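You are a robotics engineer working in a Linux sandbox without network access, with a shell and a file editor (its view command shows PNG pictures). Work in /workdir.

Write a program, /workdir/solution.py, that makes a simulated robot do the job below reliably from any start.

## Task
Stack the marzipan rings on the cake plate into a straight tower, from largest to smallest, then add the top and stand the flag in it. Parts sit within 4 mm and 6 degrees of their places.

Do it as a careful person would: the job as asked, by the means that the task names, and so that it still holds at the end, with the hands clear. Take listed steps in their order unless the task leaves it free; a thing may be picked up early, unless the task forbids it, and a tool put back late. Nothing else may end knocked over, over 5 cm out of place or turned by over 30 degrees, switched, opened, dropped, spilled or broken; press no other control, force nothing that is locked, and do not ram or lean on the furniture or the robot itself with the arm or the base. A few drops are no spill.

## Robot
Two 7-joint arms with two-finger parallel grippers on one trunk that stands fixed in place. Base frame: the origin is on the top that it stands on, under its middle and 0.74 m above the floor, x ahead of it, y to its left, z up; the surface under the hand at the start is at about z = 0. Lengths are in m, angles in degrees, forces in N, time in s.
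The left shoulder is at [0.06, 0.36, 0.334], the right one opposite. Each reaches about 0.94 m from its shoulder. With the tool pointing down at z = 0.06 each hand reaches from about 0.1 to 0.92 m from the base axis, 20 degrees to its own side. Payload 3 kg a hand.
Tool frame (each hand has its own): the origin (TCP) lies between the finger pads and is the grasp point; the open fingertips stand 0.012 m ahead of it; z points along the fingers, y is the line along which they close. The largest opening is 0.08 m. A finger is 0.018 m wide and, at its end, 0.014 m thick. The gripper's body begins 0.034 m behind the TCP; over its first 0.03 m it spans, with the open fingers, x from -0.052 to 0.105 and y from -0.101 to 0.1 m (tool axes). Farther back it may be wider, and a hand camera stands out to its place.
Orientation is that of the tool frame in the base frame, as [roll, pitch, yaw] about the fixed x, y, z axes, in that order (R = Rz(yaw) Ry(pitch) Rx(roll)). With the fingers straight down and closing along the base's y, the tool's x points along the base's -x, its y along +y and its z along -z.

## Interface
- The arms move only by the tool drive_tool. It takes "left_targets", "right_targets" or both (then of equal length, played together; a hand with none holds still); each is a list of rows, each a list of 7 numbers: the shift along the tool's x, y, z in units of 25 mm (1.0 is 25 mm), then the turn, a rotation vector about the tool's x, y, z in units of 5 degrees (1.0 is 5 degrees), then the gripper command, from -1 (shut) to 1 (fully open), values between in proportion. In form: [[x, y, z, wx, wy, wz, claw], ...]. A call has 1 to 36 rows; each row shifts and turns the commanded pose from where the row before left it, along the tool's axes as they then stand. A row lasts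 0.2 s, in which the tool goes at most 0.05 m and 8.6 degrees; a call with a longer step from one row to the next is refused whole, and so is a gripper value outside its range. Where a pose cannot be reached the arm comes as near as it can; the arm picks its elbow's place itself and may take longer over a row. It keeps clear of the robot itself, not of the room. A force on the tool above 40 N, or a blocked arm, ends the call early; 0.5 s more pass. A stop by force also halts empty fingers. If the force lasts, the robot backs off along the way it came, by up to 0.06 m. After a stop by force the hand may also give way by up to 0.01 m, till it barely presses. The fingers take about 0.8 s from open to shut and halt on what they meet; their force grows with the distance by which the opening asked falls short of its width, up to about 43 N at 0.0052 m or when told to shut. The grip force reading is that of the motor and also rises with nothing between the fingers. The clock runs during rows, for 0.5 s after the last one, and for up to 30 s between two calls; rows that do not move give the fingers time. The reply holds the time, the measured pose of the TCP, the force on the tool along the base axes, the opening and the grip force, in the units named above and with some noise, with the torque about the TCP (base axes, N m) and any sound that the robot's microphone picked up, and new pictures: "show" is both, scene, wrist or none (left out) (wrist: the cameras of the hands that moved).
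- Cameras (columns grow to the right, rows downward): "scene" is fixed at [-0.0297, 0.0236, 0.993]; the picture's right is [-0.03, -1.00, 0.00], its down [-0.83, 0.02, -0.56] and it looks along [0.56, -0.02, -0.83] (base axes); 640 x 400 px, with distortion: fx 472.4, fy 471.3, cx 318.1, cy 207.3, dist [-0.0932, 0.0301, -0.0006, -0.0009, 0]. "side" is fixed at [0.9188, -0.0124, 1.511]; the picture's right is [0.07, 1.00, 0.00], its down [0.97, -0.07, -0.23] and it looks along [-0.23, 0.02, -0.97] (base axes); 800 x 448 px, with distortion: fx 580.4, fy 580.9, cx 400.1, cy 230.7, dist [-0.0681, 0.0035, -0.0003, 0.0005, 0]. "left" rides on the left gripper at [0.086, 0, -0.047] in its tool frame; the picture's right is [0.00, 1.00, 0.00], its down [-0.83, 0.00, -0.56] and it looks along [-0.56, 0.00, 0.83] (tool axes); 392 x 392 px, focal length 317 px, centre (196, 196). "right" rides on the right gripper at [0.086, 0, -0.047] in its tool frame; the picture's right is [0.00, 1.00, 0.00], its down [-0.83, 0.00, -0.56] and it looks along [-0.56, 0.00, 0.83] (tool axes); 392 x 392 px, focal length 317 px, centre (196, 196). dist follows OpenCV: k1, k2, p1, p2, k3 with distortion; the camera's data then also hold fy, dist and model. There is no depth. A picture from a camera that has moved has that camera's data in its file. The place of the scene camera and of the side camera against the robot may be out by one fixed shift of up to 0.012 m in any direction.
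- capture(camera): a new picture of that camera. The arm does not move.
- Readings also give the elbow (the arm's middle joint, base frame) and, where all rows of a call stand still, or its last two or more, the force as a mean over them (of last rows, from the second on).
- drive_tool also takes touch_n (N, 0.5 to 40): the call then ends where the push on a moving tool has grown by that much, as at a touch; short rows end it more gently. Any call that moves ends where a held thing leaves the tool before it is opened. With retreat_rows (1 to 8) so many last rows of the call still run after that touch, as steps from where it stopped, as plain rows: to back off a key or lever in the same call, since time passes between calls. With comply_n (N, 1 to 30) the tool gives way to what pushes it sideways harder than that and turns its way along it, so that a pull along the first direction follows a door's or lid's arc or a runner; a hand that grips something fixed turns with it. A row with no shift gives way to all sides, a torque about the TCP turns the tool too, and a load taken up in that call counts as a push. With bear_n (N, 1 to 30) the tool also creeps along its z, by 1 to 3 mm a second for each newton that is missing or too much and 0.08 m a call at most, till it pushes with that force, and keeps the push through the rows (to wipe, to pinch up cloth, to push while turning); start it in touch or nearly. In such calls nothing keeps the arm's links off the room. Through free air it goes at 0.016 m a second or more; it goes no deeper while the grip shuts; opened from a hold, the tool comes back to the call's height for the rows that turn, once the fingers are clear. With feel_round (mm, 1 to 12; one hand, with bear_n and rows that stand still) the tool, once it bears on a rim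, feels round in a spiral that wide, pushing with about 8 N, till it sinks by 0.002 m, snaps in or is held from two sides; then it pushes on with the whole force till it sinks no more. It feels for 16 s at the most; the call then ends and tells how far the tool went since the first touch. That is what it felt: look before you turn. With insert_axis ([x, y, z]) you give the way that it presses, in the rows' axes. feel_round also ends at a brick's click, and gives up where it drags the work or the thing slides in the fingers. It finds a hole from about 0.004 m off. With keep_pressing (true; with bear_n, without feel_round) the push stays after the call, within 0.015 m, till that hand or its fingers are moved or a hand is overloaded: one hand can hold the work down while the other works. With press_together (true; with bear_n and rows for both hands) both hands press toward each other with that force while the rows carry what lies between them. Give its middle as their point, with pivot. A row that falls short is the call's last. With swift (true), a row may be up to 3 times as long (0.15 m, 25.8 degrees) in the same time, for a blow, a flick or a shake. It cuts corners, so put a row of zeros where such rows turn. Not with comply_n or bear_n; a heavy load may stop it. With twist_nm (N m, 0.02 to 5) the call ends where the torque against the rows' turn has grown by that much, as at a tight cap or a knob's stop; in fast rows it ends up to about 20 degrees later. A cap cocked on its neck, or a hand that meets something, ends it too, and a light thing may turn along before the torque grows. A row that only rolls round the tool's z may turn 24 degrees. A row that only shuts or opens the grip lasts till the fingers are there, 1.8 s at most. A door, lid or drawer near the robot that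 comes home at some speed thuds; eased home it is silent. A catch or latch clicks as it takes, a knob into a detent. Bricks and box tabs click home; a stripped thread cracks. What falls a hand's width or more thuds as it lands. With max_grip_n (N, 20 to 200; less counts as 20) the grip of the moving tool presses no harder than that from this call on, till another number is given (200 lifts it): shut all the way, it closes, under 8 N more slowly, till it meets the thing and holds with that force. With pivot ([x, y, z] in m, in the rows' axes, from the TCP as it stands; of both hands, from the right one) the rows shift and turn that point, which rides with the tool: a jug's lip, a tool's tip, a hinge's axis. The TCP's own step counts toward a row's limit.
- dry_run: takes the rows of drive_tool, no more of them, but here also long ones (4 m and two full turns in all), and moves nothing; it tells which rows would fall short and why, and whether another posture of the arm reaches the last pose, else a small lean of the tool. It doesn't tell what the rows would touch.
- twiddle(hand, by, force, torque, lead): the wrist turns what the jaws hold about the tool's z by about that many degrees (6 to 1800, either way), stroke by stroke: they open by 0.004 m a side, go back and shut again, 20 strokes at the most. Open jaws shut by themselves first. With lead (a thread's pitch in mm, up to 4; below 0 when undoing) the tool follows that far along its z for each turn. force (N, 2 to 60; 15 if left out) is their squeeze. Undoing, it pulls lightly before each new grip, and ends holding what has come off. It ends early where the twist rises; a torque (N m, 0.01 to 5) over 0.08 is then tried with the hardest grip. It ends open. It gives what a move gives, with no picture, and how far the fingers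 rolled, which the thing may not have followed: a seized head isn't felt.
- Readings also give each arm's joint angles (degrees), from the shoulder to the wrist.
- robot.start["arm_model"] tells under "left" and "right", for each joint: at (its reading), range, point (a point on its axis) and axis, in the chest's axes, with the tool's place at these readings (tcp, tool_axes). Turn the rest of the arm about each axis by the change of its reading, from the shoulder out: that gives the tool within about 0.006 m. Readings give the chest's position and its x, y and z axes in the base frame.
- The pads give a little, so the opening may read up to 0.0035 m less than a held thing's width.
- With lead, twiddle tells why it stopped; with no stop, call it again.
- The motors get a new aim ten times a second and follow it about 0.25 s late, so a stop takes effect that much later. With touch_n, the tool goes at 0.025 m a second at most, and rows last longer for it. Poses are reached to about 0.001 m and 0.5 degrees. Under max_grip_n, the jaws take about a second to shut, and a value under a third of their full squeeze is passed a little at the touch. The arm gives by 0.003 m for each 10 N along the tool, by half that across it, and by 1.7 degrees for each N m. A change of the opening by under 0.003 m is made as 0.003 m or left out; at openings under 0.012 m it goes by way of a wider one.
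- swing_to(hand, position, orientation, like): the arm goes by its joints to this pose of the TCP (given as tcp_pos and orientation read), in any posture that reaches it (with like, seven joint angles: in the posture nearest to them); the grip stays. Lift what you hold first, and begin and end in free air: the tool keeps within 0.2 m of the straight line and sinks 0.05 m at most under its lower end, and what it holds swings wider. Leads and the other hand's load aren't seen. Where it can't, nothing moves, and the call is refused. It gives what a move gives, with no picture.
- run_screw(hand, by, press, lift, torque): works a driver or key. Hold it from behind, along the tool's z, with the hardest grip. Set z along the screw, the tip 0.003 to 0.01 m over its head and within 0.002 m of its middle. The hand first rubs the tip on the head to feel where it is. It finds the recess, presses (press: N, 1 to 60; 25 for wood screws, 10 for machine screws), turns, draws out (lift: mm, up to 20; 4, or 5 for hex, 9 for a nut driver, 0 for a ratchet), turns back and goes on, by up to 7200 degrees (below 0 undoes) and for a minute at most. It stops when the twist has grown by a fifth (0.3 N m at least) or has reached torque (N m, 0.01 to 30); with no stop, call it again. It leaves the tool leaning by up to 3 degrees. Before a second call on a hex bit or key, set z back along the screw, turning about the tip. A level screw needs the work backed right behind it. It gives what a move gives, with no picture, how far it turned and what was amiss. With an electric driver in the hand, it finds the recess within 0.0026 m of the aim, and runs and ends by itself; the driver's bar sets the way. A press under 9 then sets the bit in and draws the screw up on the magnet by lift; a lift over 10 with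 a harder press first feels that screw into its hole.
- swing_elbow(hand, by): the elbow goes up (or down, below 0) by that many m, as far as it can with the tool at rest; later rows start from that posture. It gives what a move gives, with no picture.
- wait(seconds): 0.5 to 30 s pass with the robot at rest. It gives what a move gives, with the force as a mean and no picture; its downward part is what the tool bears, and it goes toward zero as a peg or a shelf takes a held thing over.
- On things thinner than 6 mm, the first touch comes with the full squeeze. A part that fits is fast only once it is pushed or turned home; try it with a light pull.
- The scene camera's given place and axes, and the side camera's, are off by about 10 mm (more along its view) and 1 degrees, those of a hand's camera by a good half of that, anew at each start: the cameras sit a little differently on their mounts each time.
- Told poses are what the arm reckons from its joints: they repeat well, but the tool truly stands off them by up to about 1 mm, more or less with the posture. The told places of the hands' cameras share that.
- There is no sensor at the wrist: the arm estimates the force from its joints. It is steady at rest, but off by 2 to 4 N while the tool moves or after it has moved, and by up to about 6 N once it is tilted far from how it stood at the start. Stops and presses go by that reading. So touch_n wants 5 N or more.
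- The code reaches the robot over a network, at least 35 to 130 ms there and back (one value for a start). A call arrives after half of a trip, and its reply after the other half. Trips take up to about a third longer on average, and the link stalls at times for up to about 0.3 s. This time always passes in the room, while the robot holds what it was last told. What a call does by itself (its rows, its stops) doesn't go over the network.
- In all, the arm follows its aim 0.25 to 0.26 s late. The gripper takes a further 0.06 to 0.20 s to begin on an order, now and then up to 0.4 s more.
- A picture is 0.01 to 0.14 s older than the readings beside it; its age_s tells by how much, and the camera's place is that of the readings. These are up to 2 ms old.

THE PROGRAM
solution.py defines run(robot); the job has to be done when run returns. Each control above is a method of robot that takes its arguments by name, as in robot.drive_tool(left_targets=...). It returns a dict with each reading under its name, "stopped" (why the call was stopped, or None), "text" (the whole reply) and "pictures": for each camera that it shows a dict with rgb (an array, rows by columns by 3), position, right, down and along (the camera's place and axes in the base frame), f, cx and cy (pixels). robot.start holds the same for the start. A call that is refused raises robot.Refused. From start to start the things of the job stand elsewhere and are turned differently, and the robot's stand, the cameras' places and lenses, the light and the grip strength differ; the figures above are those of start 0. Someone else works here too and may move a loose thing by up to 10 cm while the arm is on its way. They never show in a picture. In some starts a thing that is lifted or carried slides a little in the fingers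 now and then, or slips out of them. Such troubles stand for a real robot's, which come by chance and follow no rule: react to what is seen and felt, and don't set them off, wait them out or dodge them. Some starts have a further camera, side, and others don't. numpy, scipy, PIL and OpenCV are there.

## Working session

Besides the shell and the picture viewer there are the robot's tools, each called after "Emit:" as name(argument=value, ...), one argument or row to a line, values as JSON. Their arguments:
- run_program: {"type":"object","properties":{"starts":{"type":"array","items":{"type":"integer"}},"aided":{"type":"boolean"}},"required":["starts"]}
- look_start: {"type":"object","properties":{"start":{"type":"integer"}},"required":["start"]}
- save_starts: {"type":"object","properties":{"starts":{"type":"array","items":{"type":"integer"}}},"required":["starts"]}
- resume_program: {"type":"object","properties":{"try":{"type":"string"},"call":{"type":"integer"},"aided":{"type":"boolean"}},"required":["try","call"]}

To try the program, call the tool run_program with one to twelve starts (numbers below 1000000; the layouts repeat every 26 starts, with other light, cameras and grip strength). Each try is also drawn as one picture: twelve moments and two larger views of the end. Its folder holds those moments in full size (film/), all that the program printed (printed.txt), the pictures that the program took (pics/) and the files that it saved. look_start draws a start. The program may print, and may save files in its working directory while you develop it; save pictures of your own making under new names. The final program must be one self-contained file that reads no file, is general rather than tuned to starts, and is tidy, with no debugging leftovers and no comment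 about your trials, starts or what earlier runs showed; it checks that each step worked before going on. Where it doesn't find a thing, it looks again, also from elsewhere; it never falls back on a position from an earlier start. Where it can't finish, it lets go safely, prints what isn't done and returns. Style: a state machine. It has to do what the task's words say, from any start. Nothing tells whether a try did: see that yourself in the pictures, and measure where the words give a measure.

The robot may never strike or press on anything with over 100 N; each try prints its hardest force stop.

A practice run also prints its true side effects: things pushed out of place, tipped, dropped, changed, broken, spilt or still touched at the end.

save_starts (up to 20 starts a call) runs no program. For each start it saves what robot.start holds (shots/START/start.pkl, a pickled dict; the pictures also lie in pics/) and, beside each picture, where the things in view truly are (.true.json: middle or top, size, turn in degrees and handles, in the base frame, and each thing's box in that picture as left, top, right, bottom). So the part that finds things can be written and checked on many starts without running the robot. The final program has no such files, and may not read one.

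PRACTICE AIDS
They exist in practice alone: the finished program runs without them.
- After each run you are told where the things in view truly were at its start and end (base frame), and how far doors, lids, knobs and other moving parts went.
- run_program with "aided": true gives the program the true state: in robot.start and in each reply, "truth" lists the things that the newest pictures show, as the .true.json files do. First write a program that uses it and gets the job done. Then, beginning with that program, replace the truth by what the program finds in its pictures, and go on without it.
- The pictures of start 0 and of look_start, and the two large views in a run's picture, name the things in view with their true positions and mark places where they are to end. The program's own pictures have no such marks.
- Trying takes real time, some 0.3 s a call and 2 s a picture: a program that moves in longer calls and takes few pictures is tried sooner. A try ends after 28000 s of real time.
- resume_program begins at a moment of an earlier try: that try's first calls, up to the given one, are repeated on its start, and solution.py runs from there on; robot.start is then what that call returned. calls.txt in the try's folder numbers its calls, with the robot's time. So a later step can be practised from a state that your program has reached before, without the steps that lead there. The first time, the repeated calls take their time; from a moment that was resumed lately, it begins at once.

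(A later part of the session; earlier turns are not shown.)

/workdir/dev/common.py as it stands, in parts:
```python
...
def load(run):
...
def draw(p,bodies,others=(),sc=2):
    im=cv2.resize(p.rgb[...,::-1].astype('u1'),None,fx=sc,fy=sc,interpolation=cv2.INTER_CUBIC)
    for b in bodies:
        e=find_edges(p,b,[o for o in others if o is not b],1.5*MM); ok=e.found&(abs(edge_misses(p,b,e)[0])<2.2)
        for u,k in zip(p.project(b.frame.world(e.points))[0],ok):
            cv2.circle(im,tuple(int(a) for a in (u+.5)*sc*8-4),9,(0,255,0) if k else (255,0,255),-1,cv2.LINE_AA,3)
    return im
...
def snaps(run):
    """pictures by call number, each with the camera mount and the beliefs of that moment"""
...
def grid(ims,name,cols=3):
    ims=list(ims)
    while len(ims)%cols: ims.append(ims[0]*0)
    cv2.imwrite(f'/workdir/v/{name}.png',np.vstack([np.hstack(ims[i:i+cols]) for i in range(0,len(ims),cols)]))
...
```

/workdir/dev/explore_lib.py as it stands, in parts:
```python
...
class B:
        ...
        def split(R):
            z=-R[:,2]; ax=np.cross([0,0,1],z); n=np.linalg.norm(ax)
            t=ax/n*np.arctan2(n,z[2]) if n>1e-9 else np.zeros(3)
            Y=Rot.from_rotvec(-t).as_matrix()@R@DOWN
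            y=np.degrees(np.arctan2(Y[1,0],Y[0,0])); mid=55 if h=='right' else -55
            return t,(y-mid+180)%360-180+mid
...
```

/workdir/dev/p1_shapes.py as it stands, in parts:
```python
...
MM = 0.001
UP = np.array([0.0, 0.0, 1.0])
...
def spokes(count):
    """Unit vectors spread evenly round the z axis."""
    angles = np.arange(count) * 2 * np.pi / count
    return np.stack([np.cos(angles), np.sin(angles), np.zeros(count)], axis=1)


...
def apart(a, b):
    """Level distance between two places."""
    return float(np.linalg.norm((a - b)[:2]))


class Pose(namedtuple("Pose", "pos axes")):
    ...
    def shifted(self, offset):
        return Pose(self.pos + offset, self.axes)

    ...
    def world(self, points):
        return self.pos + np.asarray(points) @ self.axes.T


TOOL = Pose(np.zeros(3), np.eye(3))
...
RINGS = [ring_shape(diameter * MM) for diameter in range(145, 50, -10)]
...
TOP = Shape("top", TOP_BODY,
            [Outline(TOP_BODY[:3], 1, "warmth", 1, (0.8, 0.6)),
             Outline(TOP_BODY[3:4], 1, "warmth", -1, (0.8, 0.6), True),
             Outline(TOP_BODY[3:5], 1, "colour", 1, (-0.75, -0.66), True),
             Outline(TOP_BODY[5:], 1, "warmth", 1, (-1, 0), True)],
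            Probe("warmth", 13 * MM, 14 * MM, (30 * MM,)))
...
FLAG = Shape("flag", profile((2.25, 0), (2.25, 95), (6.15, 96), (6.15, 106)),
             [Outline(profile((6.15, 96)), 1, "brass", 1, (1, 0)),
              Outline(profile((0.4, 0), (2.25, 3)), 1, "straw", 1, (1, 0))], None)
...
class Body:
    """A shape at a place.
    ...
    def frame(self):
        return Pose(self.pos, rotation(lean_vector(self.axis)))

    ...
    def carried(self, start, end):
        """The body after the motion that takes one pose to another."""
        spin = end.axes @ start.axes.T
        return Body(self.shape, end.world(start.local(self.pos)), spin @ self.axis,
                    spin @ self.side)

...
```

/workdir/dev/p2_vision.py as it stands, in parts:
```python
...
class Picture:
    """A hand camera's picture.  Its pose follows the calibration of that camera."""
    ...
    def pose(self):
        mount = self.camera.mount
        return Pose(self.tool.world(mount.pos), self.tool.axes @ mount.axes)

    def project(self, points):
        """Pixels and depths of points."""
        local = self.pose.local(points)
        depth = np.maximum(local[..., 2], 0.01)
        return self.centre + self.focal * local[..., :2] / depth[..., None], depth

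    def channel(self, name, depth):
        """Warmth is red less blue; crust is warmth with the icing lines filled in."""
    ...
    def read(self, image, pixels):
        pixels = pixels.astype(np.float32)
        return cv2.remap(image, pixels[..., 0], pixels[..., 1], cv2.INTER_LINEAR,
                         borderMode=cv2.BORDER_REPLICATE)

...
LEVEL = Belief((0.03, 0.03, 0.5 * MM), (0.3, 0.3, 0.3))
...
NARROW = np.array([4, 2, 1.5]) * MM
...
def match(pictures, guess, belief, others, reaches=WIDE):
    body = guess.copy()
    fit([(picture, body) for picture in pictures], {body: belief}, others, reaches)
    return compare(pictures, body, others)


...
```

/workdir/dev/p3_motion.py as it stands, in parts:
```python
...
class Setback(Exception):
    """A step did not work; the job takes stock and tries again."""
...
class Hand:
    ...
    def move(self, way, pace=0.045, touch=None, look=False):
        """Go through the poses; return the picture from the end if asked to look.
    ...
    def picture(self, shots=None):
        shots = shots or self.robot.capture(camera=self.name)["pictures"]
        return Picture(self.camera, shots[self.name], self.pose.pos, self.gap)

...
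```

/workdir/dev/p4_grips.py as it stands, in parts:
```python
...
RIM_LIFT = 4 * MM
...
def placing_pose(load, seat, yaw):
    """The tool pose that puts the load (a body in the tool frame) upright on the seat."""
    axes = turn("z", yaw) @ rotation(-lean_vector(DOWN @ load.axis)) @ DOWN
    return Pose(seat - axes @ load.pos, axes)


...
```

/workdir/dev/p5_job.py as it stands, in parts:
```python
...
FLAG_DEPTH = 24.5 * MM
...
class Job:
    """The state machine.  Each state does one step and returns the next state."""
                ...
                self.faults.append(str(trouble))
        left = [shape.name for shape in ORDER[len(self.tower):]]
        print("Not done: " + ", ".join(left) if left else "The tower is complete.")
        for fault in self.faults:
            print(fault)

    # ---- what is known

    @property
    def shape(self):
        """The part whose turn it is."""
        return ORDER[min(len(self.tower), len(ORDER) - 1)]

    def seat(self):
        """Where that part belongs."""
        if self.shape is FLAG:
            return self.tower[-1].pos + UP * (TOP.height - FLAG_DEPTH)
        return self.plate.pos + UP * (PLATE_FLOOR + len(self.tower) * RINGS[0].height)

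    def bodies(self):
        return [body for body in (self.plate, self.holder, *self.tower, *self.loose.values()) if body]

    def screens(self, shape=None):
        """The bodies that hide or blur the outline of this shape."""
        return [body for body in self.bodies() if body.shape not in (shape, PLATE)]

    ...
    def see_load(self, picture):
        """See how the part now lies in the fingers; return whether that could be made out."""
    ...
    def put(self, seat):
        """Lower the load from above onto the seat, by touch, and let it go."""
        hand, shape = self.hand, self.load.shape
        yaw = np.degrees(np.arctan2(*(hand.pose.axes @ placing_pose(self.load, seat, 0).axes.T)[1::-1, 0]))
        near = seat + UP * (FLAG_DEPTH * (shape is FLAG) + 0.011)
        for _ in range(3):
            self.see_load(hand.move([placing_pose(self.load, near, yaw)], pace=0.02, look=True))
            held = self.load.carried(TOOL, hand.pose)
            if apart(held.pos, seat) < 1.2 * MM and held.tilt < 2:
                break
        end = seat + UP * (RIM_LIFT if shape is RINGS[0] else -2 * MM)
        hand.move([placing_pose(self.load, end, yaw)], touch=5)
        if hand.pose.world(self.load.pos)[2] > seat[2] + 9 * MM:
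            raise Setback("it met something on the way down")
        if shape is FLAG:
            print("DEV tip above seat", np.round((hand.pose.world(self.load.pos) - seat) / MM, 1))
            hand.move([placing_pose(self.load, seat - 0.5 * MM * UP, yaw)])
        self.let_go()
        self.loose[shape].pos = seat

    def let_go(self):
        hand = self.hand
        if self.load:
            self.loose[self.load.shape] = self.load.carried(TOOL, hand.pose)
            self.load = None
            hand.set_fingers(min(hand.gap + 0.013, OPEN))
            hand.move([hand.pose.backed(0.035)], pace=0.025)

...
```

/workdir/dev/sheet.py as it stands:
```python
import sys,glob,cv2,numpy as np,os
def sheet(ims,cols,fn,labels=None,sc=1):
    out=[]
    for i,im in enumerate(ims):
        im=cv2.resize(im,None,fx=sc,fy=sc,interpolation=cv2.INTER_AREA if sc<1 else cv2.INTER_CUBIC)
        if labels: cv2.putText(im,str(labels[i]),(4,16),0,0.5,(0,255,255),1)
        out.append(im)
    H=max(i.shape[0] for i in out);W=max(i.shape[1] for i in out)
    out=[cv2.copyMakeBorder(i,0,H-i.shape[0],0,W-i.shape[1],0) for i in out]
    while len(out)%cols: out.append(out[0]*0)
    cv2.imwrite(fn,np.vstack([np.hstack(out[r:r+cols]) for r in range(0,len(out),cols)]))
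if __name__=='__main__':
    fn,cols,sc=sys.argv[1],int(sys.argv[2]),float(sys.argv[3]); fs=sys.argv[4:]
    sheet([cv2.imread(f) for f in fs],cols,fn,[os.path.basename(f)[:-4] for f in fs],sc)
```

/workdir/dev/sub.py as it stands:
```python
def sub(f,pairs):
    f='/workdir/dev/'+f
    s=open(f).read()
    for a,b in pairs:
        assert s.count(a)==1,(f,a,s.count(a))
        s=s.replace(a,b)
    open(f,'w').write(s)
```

```bash
cd /workdir; grep -E "carry/travel|set_down/put |DEV (imp|held)" runs/013_start6/printed.txt | cut -c1-175 | sed -n 1,70p
```

```text
   [19] t=71.7 cpu=0.1 carry/travel 145 mm ring r 23 p=[0.5248, -0.0742, 0.0948] o=[179.7, 0.0, -135.2] F=[-0.5, 1.6, -0.8] gap=0.0162 6.8 q=[16, 23, 15, 128, -11, 30, -6]  he
DEV imprint 0.974 [ 0.  -0.  -0.2] [ 0.  -0.9  0.7]
   [20] t=73.7 cpu=0.1 set_down/put 145 mm ring r 6 p=[0.5222, -0.0746, 0.0494] o=[179.9, -1.1, -135.2] F=[0.7, 0.3, -0.8] gap=0.0162 7.4 q=[18, 29, 12, 126, -14, 27, -3]  hel
DEV imprint 0.978 [ 0.  -0.  -0.2] [-0.  -0.9  0.7]
   [21] t=74.9 cpu=0.1 set_down/put 145 mm ring r 3 p=[0.5232, -0.0753, 0.0432] o=[179.9, -1.1, -135.2] F=[-1.5, 2.9, -1.8] gap=0.0162 7.5 q=[18, 30, 12, 126, -14, 26, -3]  he
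   [32] t=99.6 cpu=0.1 carry/travel 135 mm ring l 12 p=[0.5184, 0.0114, 0.1089] o=[-179.9, 0.3, 135.0] F=[0.5, 1.0, -0.7] gap=0.0172 12.5 q=[34, 24, 4, 122, -3, 34, -6]  held 
DEV imprint 0.98 [-0.1 -0.3 -0.1] [0.  0.1 0.3]
   [33] t=101.6 cpu=0.1 set_down/put 135 mm ring l 6 p=[0.5206, 0.0113, 0.0646] o=[179.8, 0.1, 134.8] F=[2.1, 2.4, 0.3] gap=0.0172 12.3 q=[34, 30, 3, 121, -4, 29, -6]  held tr
DEV imprint 0.982 [-0.  -0.3 -0.1] [0.  0.  0.3]
   [34] t=103.1 cpu=0.0 set_down/put 135 mm ring l 4 p=[0.5203, 0.0105, 0.0545] o=[179.9, 0.2, 134.8] F=[2.0, 1.7, 3.6] gap=0.0172 11.8 q=[34, 32, 3, 120, -4, 28, -5] stopped 
   [45] t=128.4 cpu=0.1 carry/travel 125 mm ring r 18 p=[0.5147, -0.0677, 0.1259] o=[179.8, -0.2, -134.7] F=[0.0, 0.5, -1.1] gap=0.0172 12.0 q=[21, 18, 12, 129, -6, 34, -8]  h
DEV imprint 0.971 [ 0.1  0.  -0. ] [ 0.  -0.   0.1]
   [46] t=130.4 cpu=0.1 set_down/put 125 mm ring r 6 p=[0.5171, -0.0666, 0.0817] o=[-179.8, 0.1, -134.8] F=[-0.3, 1.4, 0.3] gap=0.0172 12.0 q=[22, 24, 10, 128, -9, 28, -6]  he
DEV imprint 0.972 [ 0.1  0.  -0. ] [ 0.  -0.   0.1]
   [47] t=132.1 cpu=0.1 set_down/put 125 mm ring r 4 p=[0.5175, -0.0669, 0.0708] o=[-179.9, 0.1, -134.8] F=[-0.7, 0.1, 2.9] gap=0.0172 11.9 q=[22, 26, 9, 128, -9, 27, -6]  hel
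   [58] t=158.4 cpu=0.1 carry/travel 115 mm ring l 19 p=[0.5263, -0.0171, 0.1444] o=[179.7, 0.1, 105.2] F=[0.2, -1.0, -0.9] gap=0.0172 12.3 q=[37, 23, 2, 117, -2, 40, -35]  he
DEV imprint 0.97 [-0.1 -0.   0.1] [-0.  -0.  -0.1]
   [59] t=160.4 cpu=0.1 set_down/put 115 mm ring l 6 p=[0.5256, -0.017, 0.0977] o=[-179.6, -0.2, 105.2] F=[1.1, -0.3, 1.5] gap=0.0172 12.1 q=[36, 29, 3, 116, -2, 36, -35]  hel
DEV imprint 0.97 [-0.1 -0.   0.1] [-0.  -0.  -0.1]
   [60] t=162.0 cpu=0.1 set_down/put 115 mm ring l 4 p=[0.5255, -0.0171, 0.089] o=[180.0, 0.3, 105.2] F=[0.8, 0.4, 4.2] gap=0.0172 12.8 q=[36, 30, 3, 116, -2, 34, -35] stopped
   [71] t=187.6 cpu=0.2 carry/travel 105 mm ring r 14 p=[0.5161, -0.0509, 0.1602] o=[-180.0, -0.1, -119.7] F=[-0.3, 0.1, -2.1] gap=0.0172 10.3 q=[21, 15, 13, 127, -5, 38, -22]
DEV imprint 0.992 [ 0. -0. -0.] [-0.1 -0.1 -0. ]
   [72] t=189.5 cpu=0.1 set_down/put 105 mm ring r 6 p=[0.5158, -0.0514, 0.1148] o=[-180.0, -0.1, -119.7] F=[0.9, 1.1, 0.2] gap=0.0172 10.1 q=[22, 21, 12, 127, -8, 33, -21]  h
DEV imprint 0.992 [-0.  0. -0.] [-0.1 -0.1 -0. ]
   [73] t=191.2 cpu=0.0 set_down/put 105 mm ring r 4 p=[0.5165, -0.0511, 0.1055] o=[-180.0, -0.1, -119.7] F=[0.4, 1.0, 0.5] gap=0.0172 10.4 q=[22, 22, 11, 127, -8, 32, -20] st
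   [85] t=223.6 cpu=0.2 carry/travel 95 mm ring l 20 p=[0.4504, -0.057, 0.1763] o=[-179.9, -0.2, 134.8] F=[2.4, -0.4, -0.2] gap=0.0172 12.2 q=[49, 16, -2, 122, 1, 42, 1]  held
DEV imprint 0.878 [-0.2  0.2  1.1] [ 0.3  1.7 -0.3]
   [86] t=225.5 cpu=0.1 set_down/put 95 mm ring l 6 p=[0.4517, -0.0566, 0.1325] o=[179.4, 1.8, 134.8] F=[0.5, 1.1, 0.2] gap=0.0172 11.7 q=[49, 20, -2, 124, 0, 34, 2]  held tru
DEV imprint 0.882 [-0.2  0.2  0.9] [ 0.3  1.3 -0.2]
   [87] t=227.0 cpu=0.1 set_down/put 95 mm ring l 4 p=[0.4511, -0.056, 0.1225] o=[179.5, 1.3, 134.8] F=[0.7, -0.3, 1.7] gap=0.0172 11.8 q=[49, 22, -2, 124, 0, 33, 2]  held tru
   [98] t=253.1 cpu=0.3 carry/travel 85 mm ring r 15 p=[0.4491, -0.0133, 0.1932] o=[-179.8, -0.3, -119.7] F=[0.2, 0.3, -0.4] gap=0.0172 11.7 q=[23, 7, 18, 132, -4, 41, -16]  h
DEV imprint 0.984 [-0.  -0.1  0. ] [-0.1  0.   0.1]
   [99] t=255.0 cpu=0.1 set_down/put 85 mm ring r 6 p=[0.4501, -0.0122, 0.1497] o=[-179.7, 0.1, -119.7] F=[0.3, 1.0, 0.0] gap=0.0172 12.9 q=[24, 13, 17, 133, -7, 35, -13]  hel
DEV imprint 0.986 [-0. -0. -0.] [-0.1  0.   0.1]
   [100] t=256.6 cpu=0.1 set_down/put 85 mm ring r 4 p=[0.4507, -0.0133, 0.1394] o=[-179.8, 0.1, -119.7] F=[0.1, 1.2, 0.8] gap=0.0172 12.6 q=[24, 14, 17, 133, -8, 33, -13] sto
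   [111] t=281.9 cpu=0.3 carry/travel 75 mm ring l 18 p=[0.4536, -0.0429, 0.211] o=[179.9, 0.2, 119.8] F=[-1.5, 1.1, -0.8] gap=0.0175 15.0 q=[46, 11, 0, 123, 0, 45, -14]  held
DEV imprint 0.973 [-0.   0.1 -0. ] [ 0.  -0.1 -0.1]
   [112] t=283.9 cpu=0.1 set_down/put 75 mm ring l 6 p=[0.4544, -0.0432, 0.1659] o=[-179.9, -0.4, 119.8] F=[2.8, 0.9, 1.7] gap=0.0175 14.5 q=[49, 16, -3, 124, 1, 40, -15]  hel
DEV imprint 0.968 [0. 0. 0.] [-0.   0.1 -0.1]
   [113] t=285.6 cpu=0.1 set_down/put 75 mm ring l 4 p=[0.4537, -0.0443, 0.1561] o=[-180.0, 0.1, 119.8] F=[2.5, 0.9, 1.1] gap=0.0175 14.6 q=[49, 17, -3, 124, 1, 38, -15] stopp
   [124] t=311.9 cpu=0.4 carry/travel 65 mm ring r 18 p=[0.4788, -0.0288, 0.2278] o=[-179.9, 0.0, -119.8] F=[1.4, 0.0, -0.9] gap=0.0611 7.1 q=[19, 6, 19, 128, -3, 46, -20]  he
DEV imprint 0.988 [ 0.1 -0.  -0.1] [-0.  -0.2  0. ]
   [125] t=313.9 cpu=0.1 set_down/put 65 mm ring r 6 p=[0.4786, -0.03, 0.1838] o=[-179.9, 0.0, -119.8] F=[-0.3, 1.3, 1.9] gap=0.0611 7.0 q=[20, 10, 18, 130, -5, 40, -18]  held
DEV imprint 0.99 [ 0.  -0.  -0.1] [-0.1 -0.2 -0. ]
   [126] t=315.4 cpu=0.0 set_down/put 65 mm ring r 4 p=[0.479, -0.0289, 0.1723] o=[-180.0, -0.4, -119.8] F=[-1.7, 0.9, 3.9] gap=0.0611 7.5 q=[20, 12, 18, 130, -6, 39, -18]  he
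   [137] t=344.5 cpu=0.3 carry/travel 55 mm ring l 15 p=[0.4787, -0.0286, 0.2479] o=[-179.7, 21.1, 60.0] F=[1.1, 0.4, -1.0] gap=0.0512 11.0 q=[21, 9, 17, 122, 24, 49, -98]  he
DEV imprint 0.989 [0.1 0.  0. ] [-0.1  0.1 -0.1]
   [138] t=346.5 cpu=0.1 set_down/put 55 mm ring l 6 p=[0.4791, -0.0287, 0.203] o=[179.8, 21.2, 59.8] F=[1.4, -2.2, 3.4] gap=0.0512 11.0 q=[22, 14, 18, 124, 25, 43, -100]  hel
DEV imprint 0.992 [0.1 0.  0. ] [-0.   0.1 -0. ]
   [139] t=348.4 cpu=0.1 set_down/put 55 mm ring l 4 p=[0.4786, -0.0293, 0.1922] o=[179.8, 20.8, 59.8] F=[1.5, -0.8, 1.6] gap=0.0512 10.9 q=[22, 15, 18, 124, 25, 41, -100] sto
   [150] t=379.7 cpu=0.4 carry/travel top r 14 p=[0.4796, -0.0312, 0.2645] o=[-179.8, 14.9, -60.0] F=[2.7, 1.0, -1.1] gap=0.0386 11.6 q=[4, 2, 30, 128, 18, 50, -97]  held true
DEV held 1.0 0.36 [0.5 0.1 2.7] [-0.26   0.001 -0.966]
   [151] t=381.6 cpu=0.1 set_down/put top r 6 p=[0.4798, -0.0299, 0.2183] o=[-179.9, 15.0, -60.0] F=[-1.8, 0.1, 1.4] gap=0.0386 11.7 q=[5, 7, 30, 130, 16, 44, -97]  held true 
DEV held 1.0 0.15 [0.5 0.1 2.7] [-0.259  0.001 -0.966]
   [152] t=383.1 cpu=0.0 set_down/put top r 4 p=[0.4801, -0.0303, 0.209] o=[179.9, 15.5, -60.0] F=[1.1, 0.9, -0.1] gap=0.0386 12.0 q=[5, 8, 30, 130, 17, 43, -98] stopped in ro
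   [161] t=406.1 cpu=1.1 carry/travel flag r 25 p=[0.4796, -0.0301, 0.3519] o=[179.9, 0.1, -89.9] F=[0.4, 1.9, 2.4] gap=0.0122 17.8 q=[12, -4, 25, 119, 2, 64, -53]  held true 
DEV held 0.93 0.79 [ 1.1  0.2 49.8] [ 0.03   0.002 -1.   ]
   [162] t=407.8 cpu=0.1 set_down/put flag r 5 p=[0.48, -0.0279, 0.327] o=[179.6, -1.7, -89.9] F=[-0.1, 1.4, 0.8] gap=0.0122 17.1 q=[13, -1, 26, 120, -1, 62, -51]  held true [
DEV held 0.88 0.56 [-0.7  0.1 50.4] [ 0.027  0.004 -1.   ]
   [163] t=409.2 cpu=0.0 set_down/put flag r 4 p=[0.4808, -0.0298, 0.328] o=[-179.7, -1.7, -89.9] F=[-1.4, 2.4, -1.4] gap=0.0122 17.2 q=[13, -2, 26, 121, -1, 62, -51]  held tr
DEV held 0.88 0.56 [-1.7  0.1 50.8] [ 0.029  0.003 -1.   ]
   [164] t=410.7 cpu=0.0 set_down/put flag r 4 p=[0.4804, -0.0307, 0.3279] o=[179.6, -1.7, -89.9] F=[-0.5, 0.8, -0.9] gap=0.0122 17.6 q=[13, -1, 26, 120, 0, 62, -52]  held tru
DEV held 0.92 0.57 [-3.2 -0.  50.8] [ 0.03   0.004 -1.   ]
   [165] t=412.3 cpu=0.0 set_down/put flag r 8 p=[0.48, -0.031, 0.3175] o=[179.6, -1.7, -89.9] F=[0.5, 2.9, 1.2] gap=0.0122 16.5 q=[13, -1, 26, 121, -1, 61, -51] stopped in ro
DEV held 0.98 0.69 [-5.2 -0.1 50.5] [ 0.035  0.003 -0.999]
DEV held 1.0 0.66 [-5.5 -0.1 50.2] [ 0.048  0.002 -0.999]
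DEV held 1.0 0.62 [-5.5 -0.1 49.6] [ 0.064  0.003 -0.998]
DEV held 1.0 0.6 [-5.9  0.3 49.4] [ 0.073 -0.003 -0.997]
DEV held 1.0 0.59 [-6.5  0.4 49.5] [ 0.074 -0.007 -0.997]
DEV held 1.0 0.59 [-6.9  0.6 49.6] [ 0.075 -0.012 -0.997]
```

```bash
cd /workdir/dev; python3 - <<'E'
from sub import sub
sub('p5_job.py',[('''        for _ in range(3):
            self.see_load(hand.move([placing_pose(self.load, near, yaw)], pace=0.02, look=True))
            held = self.load.carried(TOOL, hand.pose)
            if apart(held.pos, seat) < 1.2 * MM and held.tilt < 2:
                break
        end = seat + UP * (RIM_LIFT if shape is RINGS[0] else -2 * MM)
        hand.move([placing_pose(self.load, end, yaw)], touch=5)
        if hand.pose.world(self.load.pos)[2] > seat[2] + 9 * MM:
            raise Setback("it met something on the way down")
        if shape is FLAG:
            print("DEV tip above seat", np.round((hand.pose.world(self.load.pos) - seat) / MM, 1))
            hand.move([placing_pose(self.load, seat - 0.5 * MM * UP, yaw)])
        self.let_go()
''','''        for _ in range(3):
            self.see_load(hand.move([placing_pose(self.load, near, yaw)], pace=0.02, look=True))
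            if apart(self.held.pos, seat) < 2 * MM and self.held.tilt < 1.2:
                break
        self.shift_load(seat + UP * (RIM_LIFT if shape is RINGS[0] else -2 * MM), touch=5)
        if self.held.pos[2] > seat[2] + 9 * MM:
            raise Setback("it met something on the way down")
        if shape is FLAG:
            print("DEV tip above seat", np.round((self.held.pos - seat) / MM, 1))
            self.experiment(seat)
        self.let_go()
'''),('''    def let_go(self):''','''    def shift_load(self, place, **options):
        return self.hand.move([self.hand.pose.shifted(place - self.held.pos)], **options)

    def let_go(self):'''),
('''    def seat(self):''','''    @property
    def held(self):
        """The load, in the base frame."""
        return self.load.carried(TOOL, self.hand.pose)

    def seat(self):''')])
E
cat > /tmp/x2.py <<'E'

def _exp(self, seat):
    def top(tag):
        p = self.hand.picture()
        f = match([p], self.tower[-1], LEVEL, [*self.screens(TOP), self.held], NARROW)
        print("DEV top", tag, np.round((f.body.pos - seat) / MM, 2), round(f.share, 2), round(f.seen, 2), 'tip', np.round((self.held.pos - seat) / MM, 2), 'side', np.round(self.held.side, 2))
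    top('in')
    self.shift_load(self.held.pos * [1, 1, 0] + UP * (seat[2] - 0.5 * MM) + 2 * MM * self.held.side)
    top('aside')
Job.experiment = _exp
E
cd /workdir; python3 dev/resume.py 013_start6 155 /tmp/x2.py
```

```text
verify/look/travel top -> inspect/look/travel flag
```

Emit:
resume_program(
  try="013_start6",
  call=155,
  aided=true,
)

```text
start 6: the program ran to its end; ended at 426 s after 16 calls; force stops 0; side effects: none; picture: runs/016_start6/film.png
truly, at the start (base frame, m): blue-rimmed cake plate middle [0.479, -0.03, 0.02], turned 90.0 degrees; marzipan ring middle [0.412, -0.377, 0.02], turned 31.0 degrees; marzipan ring middle [0.432, 0.168, 0.02], turned -85.0 degrees; marzipan ring middle [0.641, -0.399, 0.02], turned 170.0 degrees; marzipan ring middle [0.368, 0.354, 0.02], turned 138.0 degrees; marzipan ring middle [0.424, -0.21, 0.02], turned 90.0 degrees; marzipan ring middle [0.606, 0.402, 0.019], turned 112.0 degrees; marzipan ring middle [0.579, -0.234, 0.02], turned 90.0 degrees; marzipan ring middle [0.668, 0.231, 0.02], turned -177.0 degrees; marzipan ring middle [0.69, -0.211, 0.02], turned -153.0 degrees; marzipan ring middle [0.634, 0.106, 0.02], turned 90.0 degrees; marzipan top middle [0.633, -0.04, 0.024], turned -30.0 degrees; cake flag middle [0.649, 0.042, 0.064], turned 90.0 degrees; cake board middle [0.524, -0.029, 0.013], turned 90.0 degrees
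truly, at the end (base frame, m): blue-rimmed cake plate middle [0.479, -0.03, 0.02], turned 90.0 degrees; marzipan ring middle [0.478, -0.031, 0.031], turned 35.0 degrees; marzipan ring middle [0.479, -0.03, 0.048], turned -60.0 degrees; marzipan ring middle [0.479, -0.029, 0.065], turned 174.0 degrees; marzipan ring middle [0.479, -0.03, 0.082], turned 124.0 degrees; marzipan ring middle [0.479, -0.03, 0.099], turned 91.0 degrees; marzipan ring middle [0.478, -0.029, 0.116], turned 106.0 degrees; marzipan ring middle [0.48, -0.03, 0.133], turned 91.0 degrees; marzipan ring middle [0.48, -0.03, 0.15], turned -179.0 degrees; marzipan ring middle [0.48, -0.029, 0.167], turned -153.0 degrees; marzipan ring middle [0.48, -0.028, 0.184], turned 90.0 degrees; marzipan top middle [0.479, -0.031, 0.205], turned -41.0 degrees; cake flag middle [0.482, -0.008, 0.248], turned 85.0 degrees
truly, parts that move: gift tray left inner wall turns from 90 (shut) to 0 (open) degrees: -0 at the start, -0 to -0 on the way, -0 at the end
77] o=[-179.5, -0.7, -99.8] F=[0.7, 1.0, -1.1] gap=0.0125 16.4 q=[17, 41, 20, 89, -17, 53, -38]  held true [-20.4   3.4  49.4] tilt 1 est [-0. -0. 49.]
   [6] t=406.1 cpu=1.2 carry/travel flag r 25 p=[0.4793, -0.0295, 0.3516] o=[-180.0, -0.2, -105.0] F=[0.3, 2.2, 2.3] gap=0.0125 16.9 q=[14, -3, 24, 119, 1, 64, -38]  held true [-19.4   3.4  49.5] tilt 1 est [-0. -0. 49.]
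DEV held 1.0 0.85 [ -0.6  -0.2 102.1] [ 0.006  0.005 -1.   ]
   [7] t=407.7 cpu=0.1 set_down/put flag r 4 p=[0.4802, -0.0306, 0.3331] o=[-180.0, -0.2, -105.0] F=[0.1, 0.9, 1.1] gap=0.0125 17.2 q=[14, -2, 24, 121, 1, 61, -38]  held true [-19.6   3.3  49. ] tilt 1 est [-0.3  0.1 49.1]
DEV held 1.0 0.85 [ -0.7  -0.2 102.1] [ 0.007  0.005 -1.   ]
   [8] t=410.3 cpu=0.0 set_down/put/shift_load flag r 10 p=[0.4794, -0.0309, 0.2985] o=[-180.0, -0.3, -105.0] F=[-0.4, 0.9, 0.0] gap=0.0125 17.0 q=[14, 0, 24, 124, 0, 56, -37] stopped in row 10 (right hand): the force on the tool changed by as much as was asked; the commanded pose now  held true [-19.9   3.6  49.4] tilt 1 est [-0.4  0.1 49.1]
DEV tip above seat [-0.1 -0.5  0.9]
DEV top in [-1.16 -2.3  -2.96] 0.85 0.65 tip [-0.14 -0.51  0.86] side [0.09 1.   0.01]
   [10] t=411.9 cpu=0.0 set_down/put/shift_load flag r 4 p=[0.4798, -0.0288, 0.2982] o=[-180.0, -0.2, -105.0] F=[1.1, 1.9, 3.2] gap=0.0125 16.9 q=[14, 0, 24, 124, 0, 56, -37]  held true [-18.6   3.7  49.1] tilt 2 est [-0.4  0.1 49.1]
DEV top aside [-0.73 -1.56 -2.97] 0.83 0.66 tip [0.31 1.76 0.56] side [0.09 1.   0.01]
   [12] t=413.5 cpu=0.0 set_down/put/let_go flag r 3 p=[0.4799, -0.0288, 0.297] o=[-180.0, -0.2, -105.0] F=[-0.5, 1.1, 1.6] gap=0.0254 0.1 q=[14, 0, 24, 124, 0, 56, -37] 
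   [13] t=415.2 cpu=0.0 set_down/put/let_go flag r 5 p=[0.4795, -0.0287, 0.3324] o=[-180.0, -0.2, -105.0] F=[1.0, -0.3, -1.9] gap=0.0254 0.0 q=[14, -2, 24, 121, 1, 61, -37] 
   [14] t=417.1 cpu=0.1 verify/look/travel flag r 6 p=[0.4643, -0.0844, 0.4113] o=[-179.9, -0.2, -104.9] F=[0.4, 1.2, -1.0] gap=0.0799 0.0 q=[12, -14, 20, 121, 5, 72, -45] 
   [15] t=420.7 cpu=0.2 verify/look/travel flag r 14 p=[0.5304, -0.0553, 0.411] o=[-180.0, 0.2, -25.0] F=[-1.0, -0.2, 0.3] gap=0.0799 0.1 q=[16, 0, 16, 107, 0, 73, -122] 
flag: in place, 1.1 mm and 4.0 degrees off
   [16] t=426.4 cpu=0.2 finish/rest_hands/use/travel flag r 24 p=[0.6599, -0.4602, 0.3345] o=[179.7, 0.1, -179.9] F=[1.2, 2.1, -0.8] gap=0.0799 0.1 q=[-5, 10, -5, 105, 1, 65, -10] 
The tower is complete.
left mount [ 6.5  1.8 -3.3]
right mount [ 5.1 -3.6 -5.2]
```

```bash
cd /workdir; python3 - <<'E'
import sys; sys.path.insert(0,'dev')
exec(open('dev/common.py').read())
S=snaps('016_start6')
ims=[]
for n in (6,7,9,11):
    p=S[n]; top=p.after[TOP]; 
    st,log=pickle.load(open('runs/016_start6/log.pkl','rb'))
    l=log[n][1]['snap']['load']; fl=Body(FLAG,l[1],l[2],(-1,0,0)).carried(TOOL,p.tool)
    c=p.project(top.pos+UP*.03)[0]; sc=5
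    im=draw(p,[top,fl],[fl],sc); raw=cv2.resize(p.rgb[...,::-1].astype('u1'),None,fx=sc,fy=sc,interpolation=cv2.INTER_CUBIC)
    x,y=(c*sc).astype(int)
    ims+= [raw[y-230:y+270,x-200:x+200],im[y-230:y+270,x-200:x+200]]
    print(n,top.pos*1000,fl.pos*1000,p.pose.pos*1000)
grid(ims,'flagin',4)
E
```

```text
6 [479.8  -30.23 192.58] [479.58 -29.23 249.54] [ 451.29 -116.63  401.1 ]
7 [479.8  -30.23 192.58] [480.51 -30.25 231.04] [ 452.2  -117.73  382.62]Traceback (most recent call last):
  File "<stdin>", line 6, in <module>
KeyError: 9
```

View /workdir/v/flagin.png

```text
The path /workdir/v/flagin.png does not exist. Please provide a valid path.
```

```bash
cd /workdir; python3 - <<'E'
import sys; sys.path.insert(0,'dev')
exec(open('dev/common.py').read())
st,log=pickle.load(open('runs/016_start6/log.pkl','rb'))
S=snaps('016_start6')
for n in (9,11):
    p=Picture(S[7].camera,log[n-1][1]['pictures']['right'],log[n-2][1]['right_tcp_pos'],.0125); S[n]=p
ims=[]
for n in (6,7,9,11):
    p=S[n]; top=S[7].after[TOP]; 
    l=log[n][1]['snap']['load']; fl=Body(FLAG,l[1],l[2],(-1,0,0)).carried(TOOL,p.tool)
    c=p.project(top.pos+UP*.03)[0]; sc=5
    im=draw(p,[top,fl],[fl],sc); raw=cv2.resize(p.rgb[...,::-1].astype('u1'),None,fx=sc,fy=sc,interpolation=cv2.INTER_CUBIC)
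    x,y=(c*sc).astype(int)
    ims+= [raw[y-230:y+370,x-250:x+250],im[y-230:y+370,x-250:x+250]]
    print(n,top.pos*1000,fl.pos*1000,p.pose.pos*1000)
grid(ims,'flagin',4)
E
```

```text
6 [479.8  -30.23 192.58] [479.58 -29.23 249.54] [ 451.29 -116.63  401.1 ]
7 [479.8  -30.23 192.58] [480.51 -30.25 231.04] [ 452.2  -117.73  382.62]
9 [479.8  -30.23 192.58] [479.7  -30.57 196.44] [ 451.41 -118.02  348.04]Traceback (most recent call last):
  File "<stdin>", line 10, in <module>
TypeError: 'NoneType' object is not subscriptable
```

View /workdir/v/flagin.png

```text
The path /workdir/v/flagin.png does not exist. Please provide a valid path.
```

```bash
cd /workdir; python3 - <<'E'
import sys; sys.path.insert(0,'dev')
exec(open('dev/common.py').read())
st,log=pickle.load(open('runs/016_start6/log.pkl','rb'))
S=snaps('016_start6')
for n in (9,11):
    p=Picture(S[7].camera,log[n-1][1]['pictures']['right'],log[n-2][1]['right_tcp_pos'],.0125); S[n]=p
ims=[]
for n in (6,7,9,11):
    p=S[n]; top=S[7].after[TOP]; 
    l=log[min(n,10)][1]['snap']['load']; fl=Body(FLAG,l[1],l[2],(-1,0,0)).carried(TOOL,p.tool)
    c=p.project(top.pos+UP*.03)[0]; sc=5
    im=draw(p,[top,fl],[fl],sc); raw=cv2.resize(p.rgb[...,::-1].astype('u1'),None,fx=sc,fy=sc,interpolation=cv2.INTER_CUBIC)
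    x,y=(c*sc).astype(int)
    ims+= [raw[y-300:y+300,x-250:x+250],im[y-300:y+300,x-250:x+250]]
    print(n,top.pos*1000,fl.pos*1000,p.pose.pos*1000)
grid(ims,'flagin',4)
E
```

```text
6 [479.8  -30.23 192.58] [479.58 -29.23 249.54] [ 451.29 -116.63  401.1 ]
7 [479.8  -30.23 192.58] [480.51 -30.25 231.04] [ 452.2  -117.73  382.62]
9 [479.8  -30.23 192.58] [479.7  -30.57 196.44] [ 451.41 -118.02  348.04]
11 [479.8  -30.23 192.58] [480.12 -28.47 196.14] [ 451.86 -115.93  347.74]
```

View /workdir/v/flagin.png

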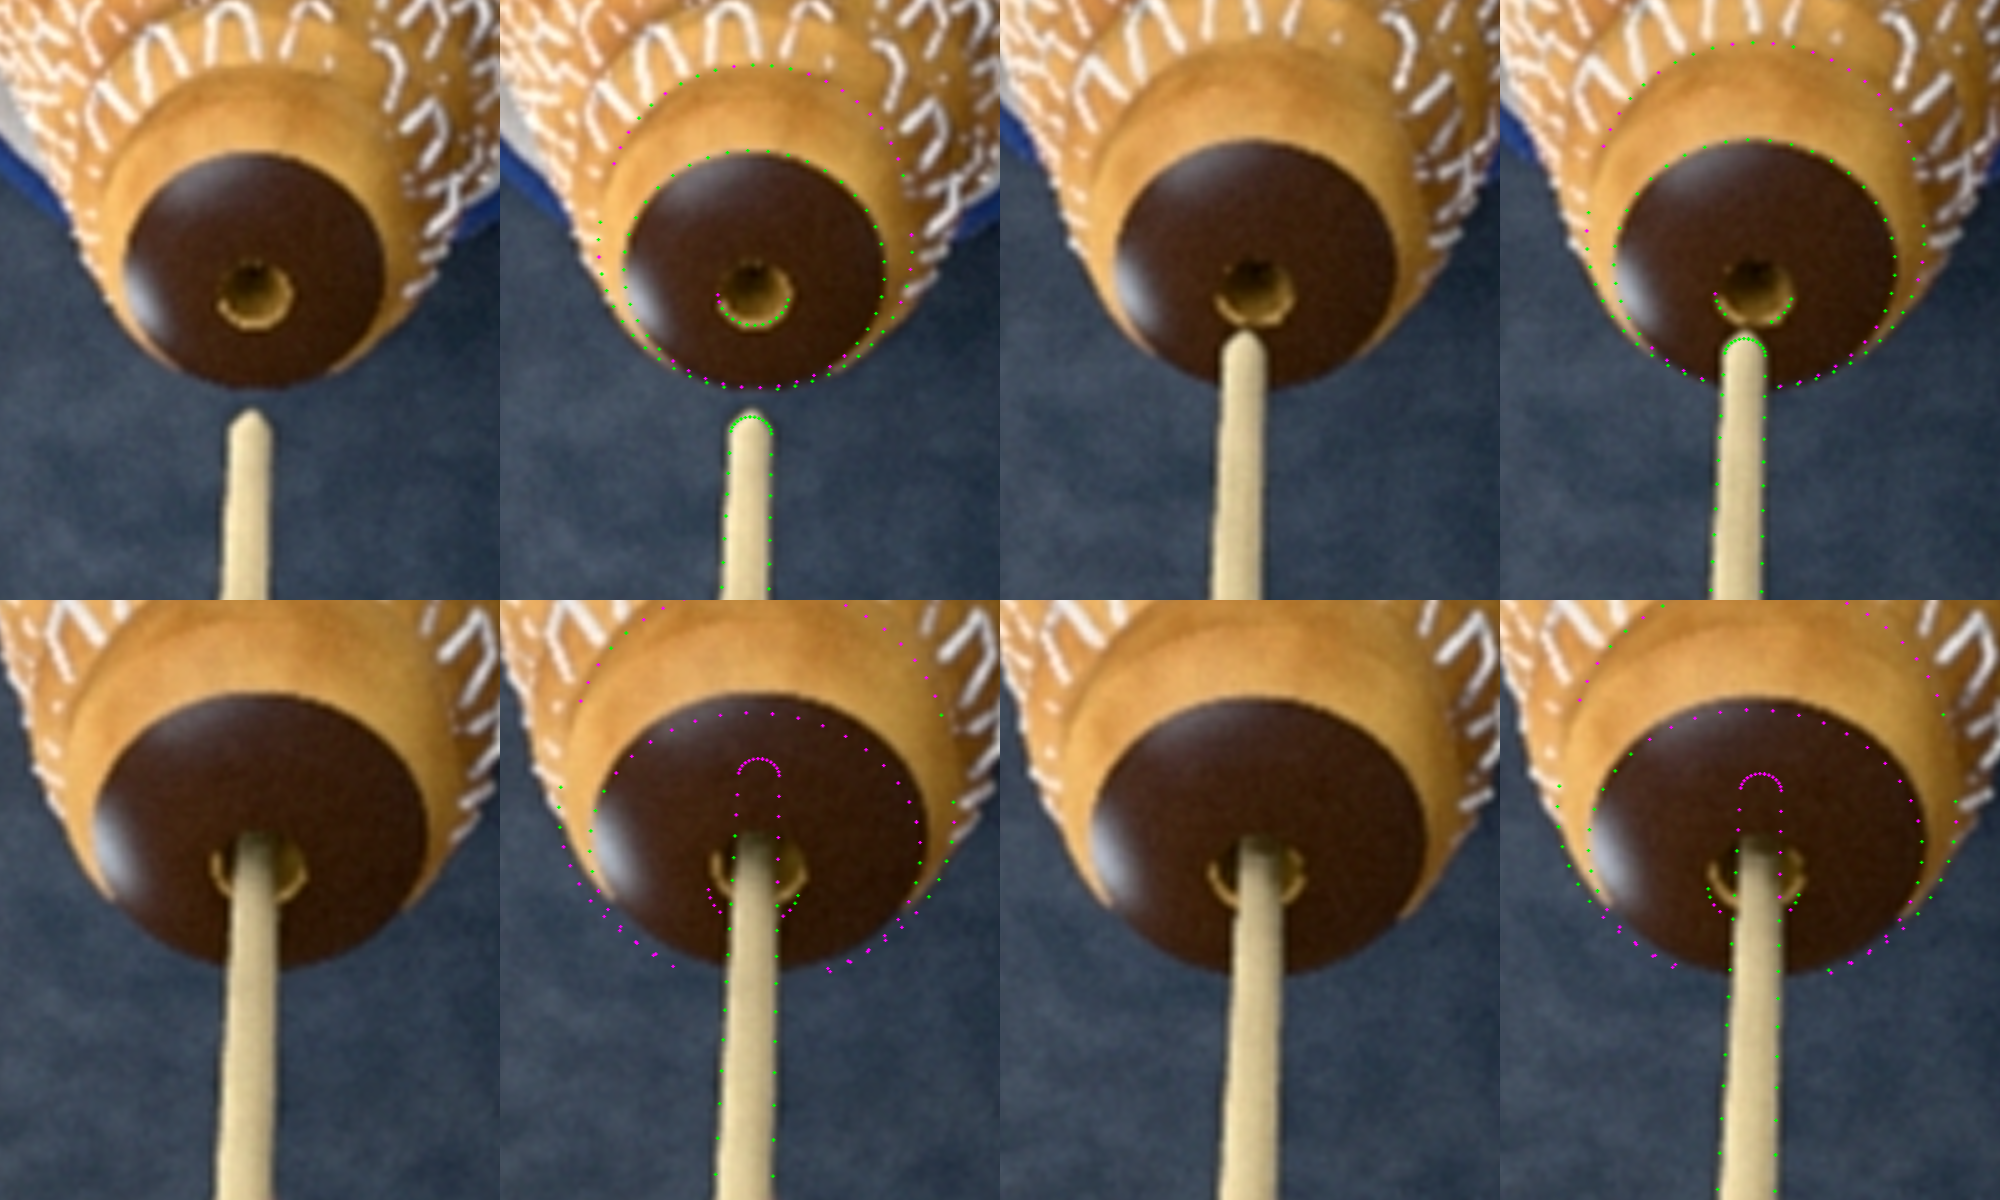

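```bash
cat > /tmp/x3.py <<'E'

def _set_down(self):
    hand = self.hand
    yaw = hand.yaw(hand.pose)
    def top():
        p = hand.picture()
        self.see_load(p)
        f = match([p], self.tower[-1], LEVEL, [*self.screens(TOP), self.held], NARROW)
        self.tower[-1] = f.body
        return f.body.pos
    near = lambda: self.seat() + UP * (FLAG_DEPTH + 0.011)
    self.shift_load(near())
    a = top()
    for dx, dy in [(-1.5, 0), (0, 0), (-3, 0), (1.5, 0), (-1.5, 2), (-1.5, -2)]:
        off = hand.pose.axes @ [dx * MM, dy * MM, 0]
        self.shift_load(near() + off - 8 * MM * UP)
        self.shift_load(self.seat() + off + 8 * MM * UP, touch=5)
        e = (self.held.pos - a) @ hand.pose.axes
        self.shift_load(self.held.pos + 0.0275 * UP, pace=0.01)
        b = top()
        print("DEV aim", dx, dy, 'got', np.round(e[:2] / MM, 2), 'top moved', np.round((b - a) @ hand.pose.axes / MM, 2))
        a = b
Job.set_down = _set_down
_run = run
def run(robot):
    import io, contextlib
    s = io.StringIO()
    with contextlib.redirect_stdout(s): _run(robot)
    open('all.txt', 'w').write(s.getvalue())
    print('\n'.join(l for l in s.getvalue().split('\n') if not l.startswith('   [')))
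E
cd /workdir; python3 dev/resume.py 013_start6 155 /tmp/x3.py
```

```text
verify/look/travel top -> inspect/look/travel flag
```

Emit:
resume_program(
  try="013_start6",
  call=155,
  aided=true,
)

```text
start 6: the program ran to its end; ended at 440 s after 32 calls; force stops 0; side effects: rc flag is still touched; picture: runs/017_start6/film.png
truly, at the start (base frame, m): blue-rimmed cake plate middle [0.479, -0.03, 0.02], turned 90.0 degrees; marzipan ring middle [0.412, -0.377, 0.02], turned 31.0 degrees; marzipan ring middle [0.432, 0.168, 0.02], turned -85.0 degrees; marzipan ring middle [0.641, -0.399, 0.02], turned 170.0 degrees; marzipan ring middle [0.368, 0.354, 0.02], turned 138.0 degrees; marzipan ring middle [0.424, -0.21, 0.02], turned 90.0 degrees; marzipan ring middle [0.606, 0.402, 0.019], turned 112.0 degrees; marzipan ring middle [0.579, -0.234, 0.02], turned 90.0 degrees; marzipan ring middle [0.668, 0.231, 0.02], turned -177.0 degrees; marzipan ring middle [0.69, -0.211, 0.02], turned -153.0 degrees; marzipan ring middle [0.634, 0.106, 0.02], turned 90.0 degrees; marzipan top middle [0.633, -0.04, 0.024], turned -30.0 degrees; cake flag middle [0.649, 0.042, 0.064], turned 90.0 degrees; cake board middle [0.524, -0.029, 0.013], turned 90.0 degrees
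truly, at the end (base frame, m): blue-rimmed cake plate middle [0.479, -0.03, 0.02], turned 90.0 degrees; marzipan ring middle [0.478, -0.031, 0.031], turned 35.0 degrees; marzipan ring middle [0.479, -0.03, 0.048], turned -60.0 degrees; marzipan ring middle [0.479, -0.029, 0.065], turned 174.0 degrees; marzipan ring middle [0.479, -0.03, 0.082], turned 124.0 degrees; marzipan ring middle [0.479, -0.03, 0.099], turned 91.0 degrees; marzipan ring middle [0.478, -0.029, 0.116], turned 106.0 degrees; marzipan ring middle [0.479, -0.03, 0.133], turned 91.0 degrees; marzipan ring middle [0.479, -0.03, 0.15], turned -179.0 degrees; marzipan ring middle [0.479, -0.029, 0.167], turned -153.0 degrees; marzipan ring middle [0.48, -0.028, 0.184], turned 90.0 degrees; marzipan top middle [0.479, -0.033, 0.205], turned -41.0 degrees; cake flag middle [0.481, -0.013, 0.285], turned 85.0 degrees; cake board middle [0.524, -0.029, 0.013], turned 90.0 degrees; ring cake leaflet middle [0.21, -0.017, 0.133], turned 92.0 degrees
truly, parts that move: gift tray left inner wall turns from 90 (shut) to 0 (open) degrees: -0 at the start, -0 to -0 on the way, -0 at the end
DEV share at grip 1.0 0.5344827586206896
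DEV held 1.0 0.85 [  0.    0.3 102.8] [-0.001  0.001 -1.   ]
DEV held 1.0 0.85 [ -0.    0.3 102.8] [ 0.     0.001 -1.   ]
DEV held 1.0 0.85 [1.000e-01 3.000e-01 1.028e+02] [-0.001  0.001 -1.   ]
DEV aim -1.5 0 got [-1.52  0.04] top moved [ 0.22 -0.1  -0.04]
DEV held 1.0 0.85 [ -0.6   0.3 102.8] [ 0.006  0.001 -1.   ]
DEV aim 0 0 got [ 0.65 -0.57] top moved [ 1.03 -0.33 -0.05]
DEV held 1.0 0.85 [ -0.2   0.3 102.8] [ 0.002  0.001 -1.   ]
DEV aim -3 0 got [-3.12 -0.22] top moved [-1.09 -0.1  -0.05]
DEV held 1.0 0.85 [ -0.7   0.3 102.8] [ 0.007  0.001 -1.   ]
DEV aim 1.5 0 got [1.96 0.18] top moved [ 3.    0.49 -0.05]
DEV held 1.0 0.85 [ -0.8   0.2 102.8] [ 0.007  0.001 -1.   ]
DEV aim -1.5 2 got [-1.31  1.77] top moved [ 0.36  1.65 -0.06]
DEV held 1.0 0.85 [ -0.7   0.3 102.8] [ 0.007  0.001 -1.   ]
DEV aim -1.5 -2 got [-1.59 -2.23] top moved [ 0.18 -1.58 -0.05]
left mount [ 6.5  1.8 -3.3]
right mount [ 5.1 -3.6 -5.2]
```

```bash
cd /workdir; cat > /tmp/tip.py <<'E'
import sys; sys.path.insert(0,'dev')
exec(open('dev/common.py').read())
from scipy.spatial import ConvexHull
ims=[]
for run,n in (('016_start6',6),('014_start6',6),('017_start6',6),('013_start9',159),('013_start1',167),('013_start6',161)):
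    S=snaps(run)
    n=[k for k,p in S.items() if p.tag=='carry/travel flag'][0]; p=S[n]
    img=p.channel('straw',1)
    c=p.project(p.tool.world(np.array([0,0,.1023])))[0]; x0,y0=int(c[0])-12,int(c[1])-10
    patch=img[y0:y0+30,x0:x0+25].astype(float)
    def render(q):
        x,y,h,r0,blur,fg,bg,R=q
        pts=np.concatenate([spokes(40)*r*MM+[x*MM*(1-up/100),y*MM,(102.3-up)*MM] for r,up in ((r0,0),(R,h),(R,45))])
        px=p.project(p.tool.world(pts))[0]-[x0,y0]
        eq=ConvexHull(px).equations
        ss=5; gy,gx=np.mgrid[-4*ss:34*ss,-4*ss:29*ss]; gx=(gx+.5)/ss-.5; gy=(gy+.5)/ss-.5
        d=(gx[...,None]*eq[:,0]+gy[...,None]*eq[:,1]+eq[:,2]).max(-1)
        m=cv2.GaussianBlur(np.clip(.5-d*ss,0,1),(0,0),blur*ss)
        m=m.reshape(38,ss,33,ss).mean((1,3))[4:-4,4:-4]
        return bg+(fg-bg)*m
    for r0 in (0.3,):
        f=lambda v:np.r_[v[:3],r0,v[3:]]
        r=least_squares(lambda v:(render(f(v))-patch).ravel(),[0,0,5,.7,patch.max(),np.median(patch),2.25],loss='soft_l1',f_scale=10,diff_step=1e-3,x_scale=[1,1,1,.3,30,30,.3])
        l=[r_ for t,r_ in pickle.load(open(f'runs/{run}/log.pkl','rb'))[1]][n]['snap']['load']
        print(run,'x y h blur fg bg R',r.x,'rms',r.fun.std().round(1),'vision then',l[1]*1000)
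    ims+=[cv2.resize(np.clip(a*.8,0,255).astype('u1'),None,fx=10,fy=10,interpolation=cv2.INTER_NEAREST) for a in (patch,render(f(r.x)))]
grid(ims,'tip',6)
E
python3 /tmp/tip.py
```

```text
016_start6 x y h blur fg bg R [  0.42  -0.31   4.46   0.78 275.35  46.24   2.11] rms 14.1 vision then [ -0.64  -0.2  102.06]
014_start6 x y h blur fg bg R [  1.39  -0.35   4.34   0.72 299.02  70.31   2.15] rms 9.1 vision then [  0.21  -0.33 102.31]
017_start6 x y h blur fg bg R [  1.45   0.2    4.36   0.82 274.72  46.27   2.11] rms 13.9 vision then [  0.03   0.31 102.77]
013_start9 x y h blur fg bg R [ -1.13   0.15   3.39   0.76 196.98  97.99   2.2 ] rms 33.6 vision then [ -2.42   0.36 102.42]
013_start1 x y h blur fg bg R [ -1.33  -0.37   4.55   0.38 210.39 138.46   3.37] rms 38.7 vision then [  1.72   0.21 101.79]
013_start6 x y h blur fg bg R [  1.31   0.07   4.28   0.75 258.09  36.58   2.2 ] rms 12.0 vision then [ -0.49   0.04 102.8 ]
```

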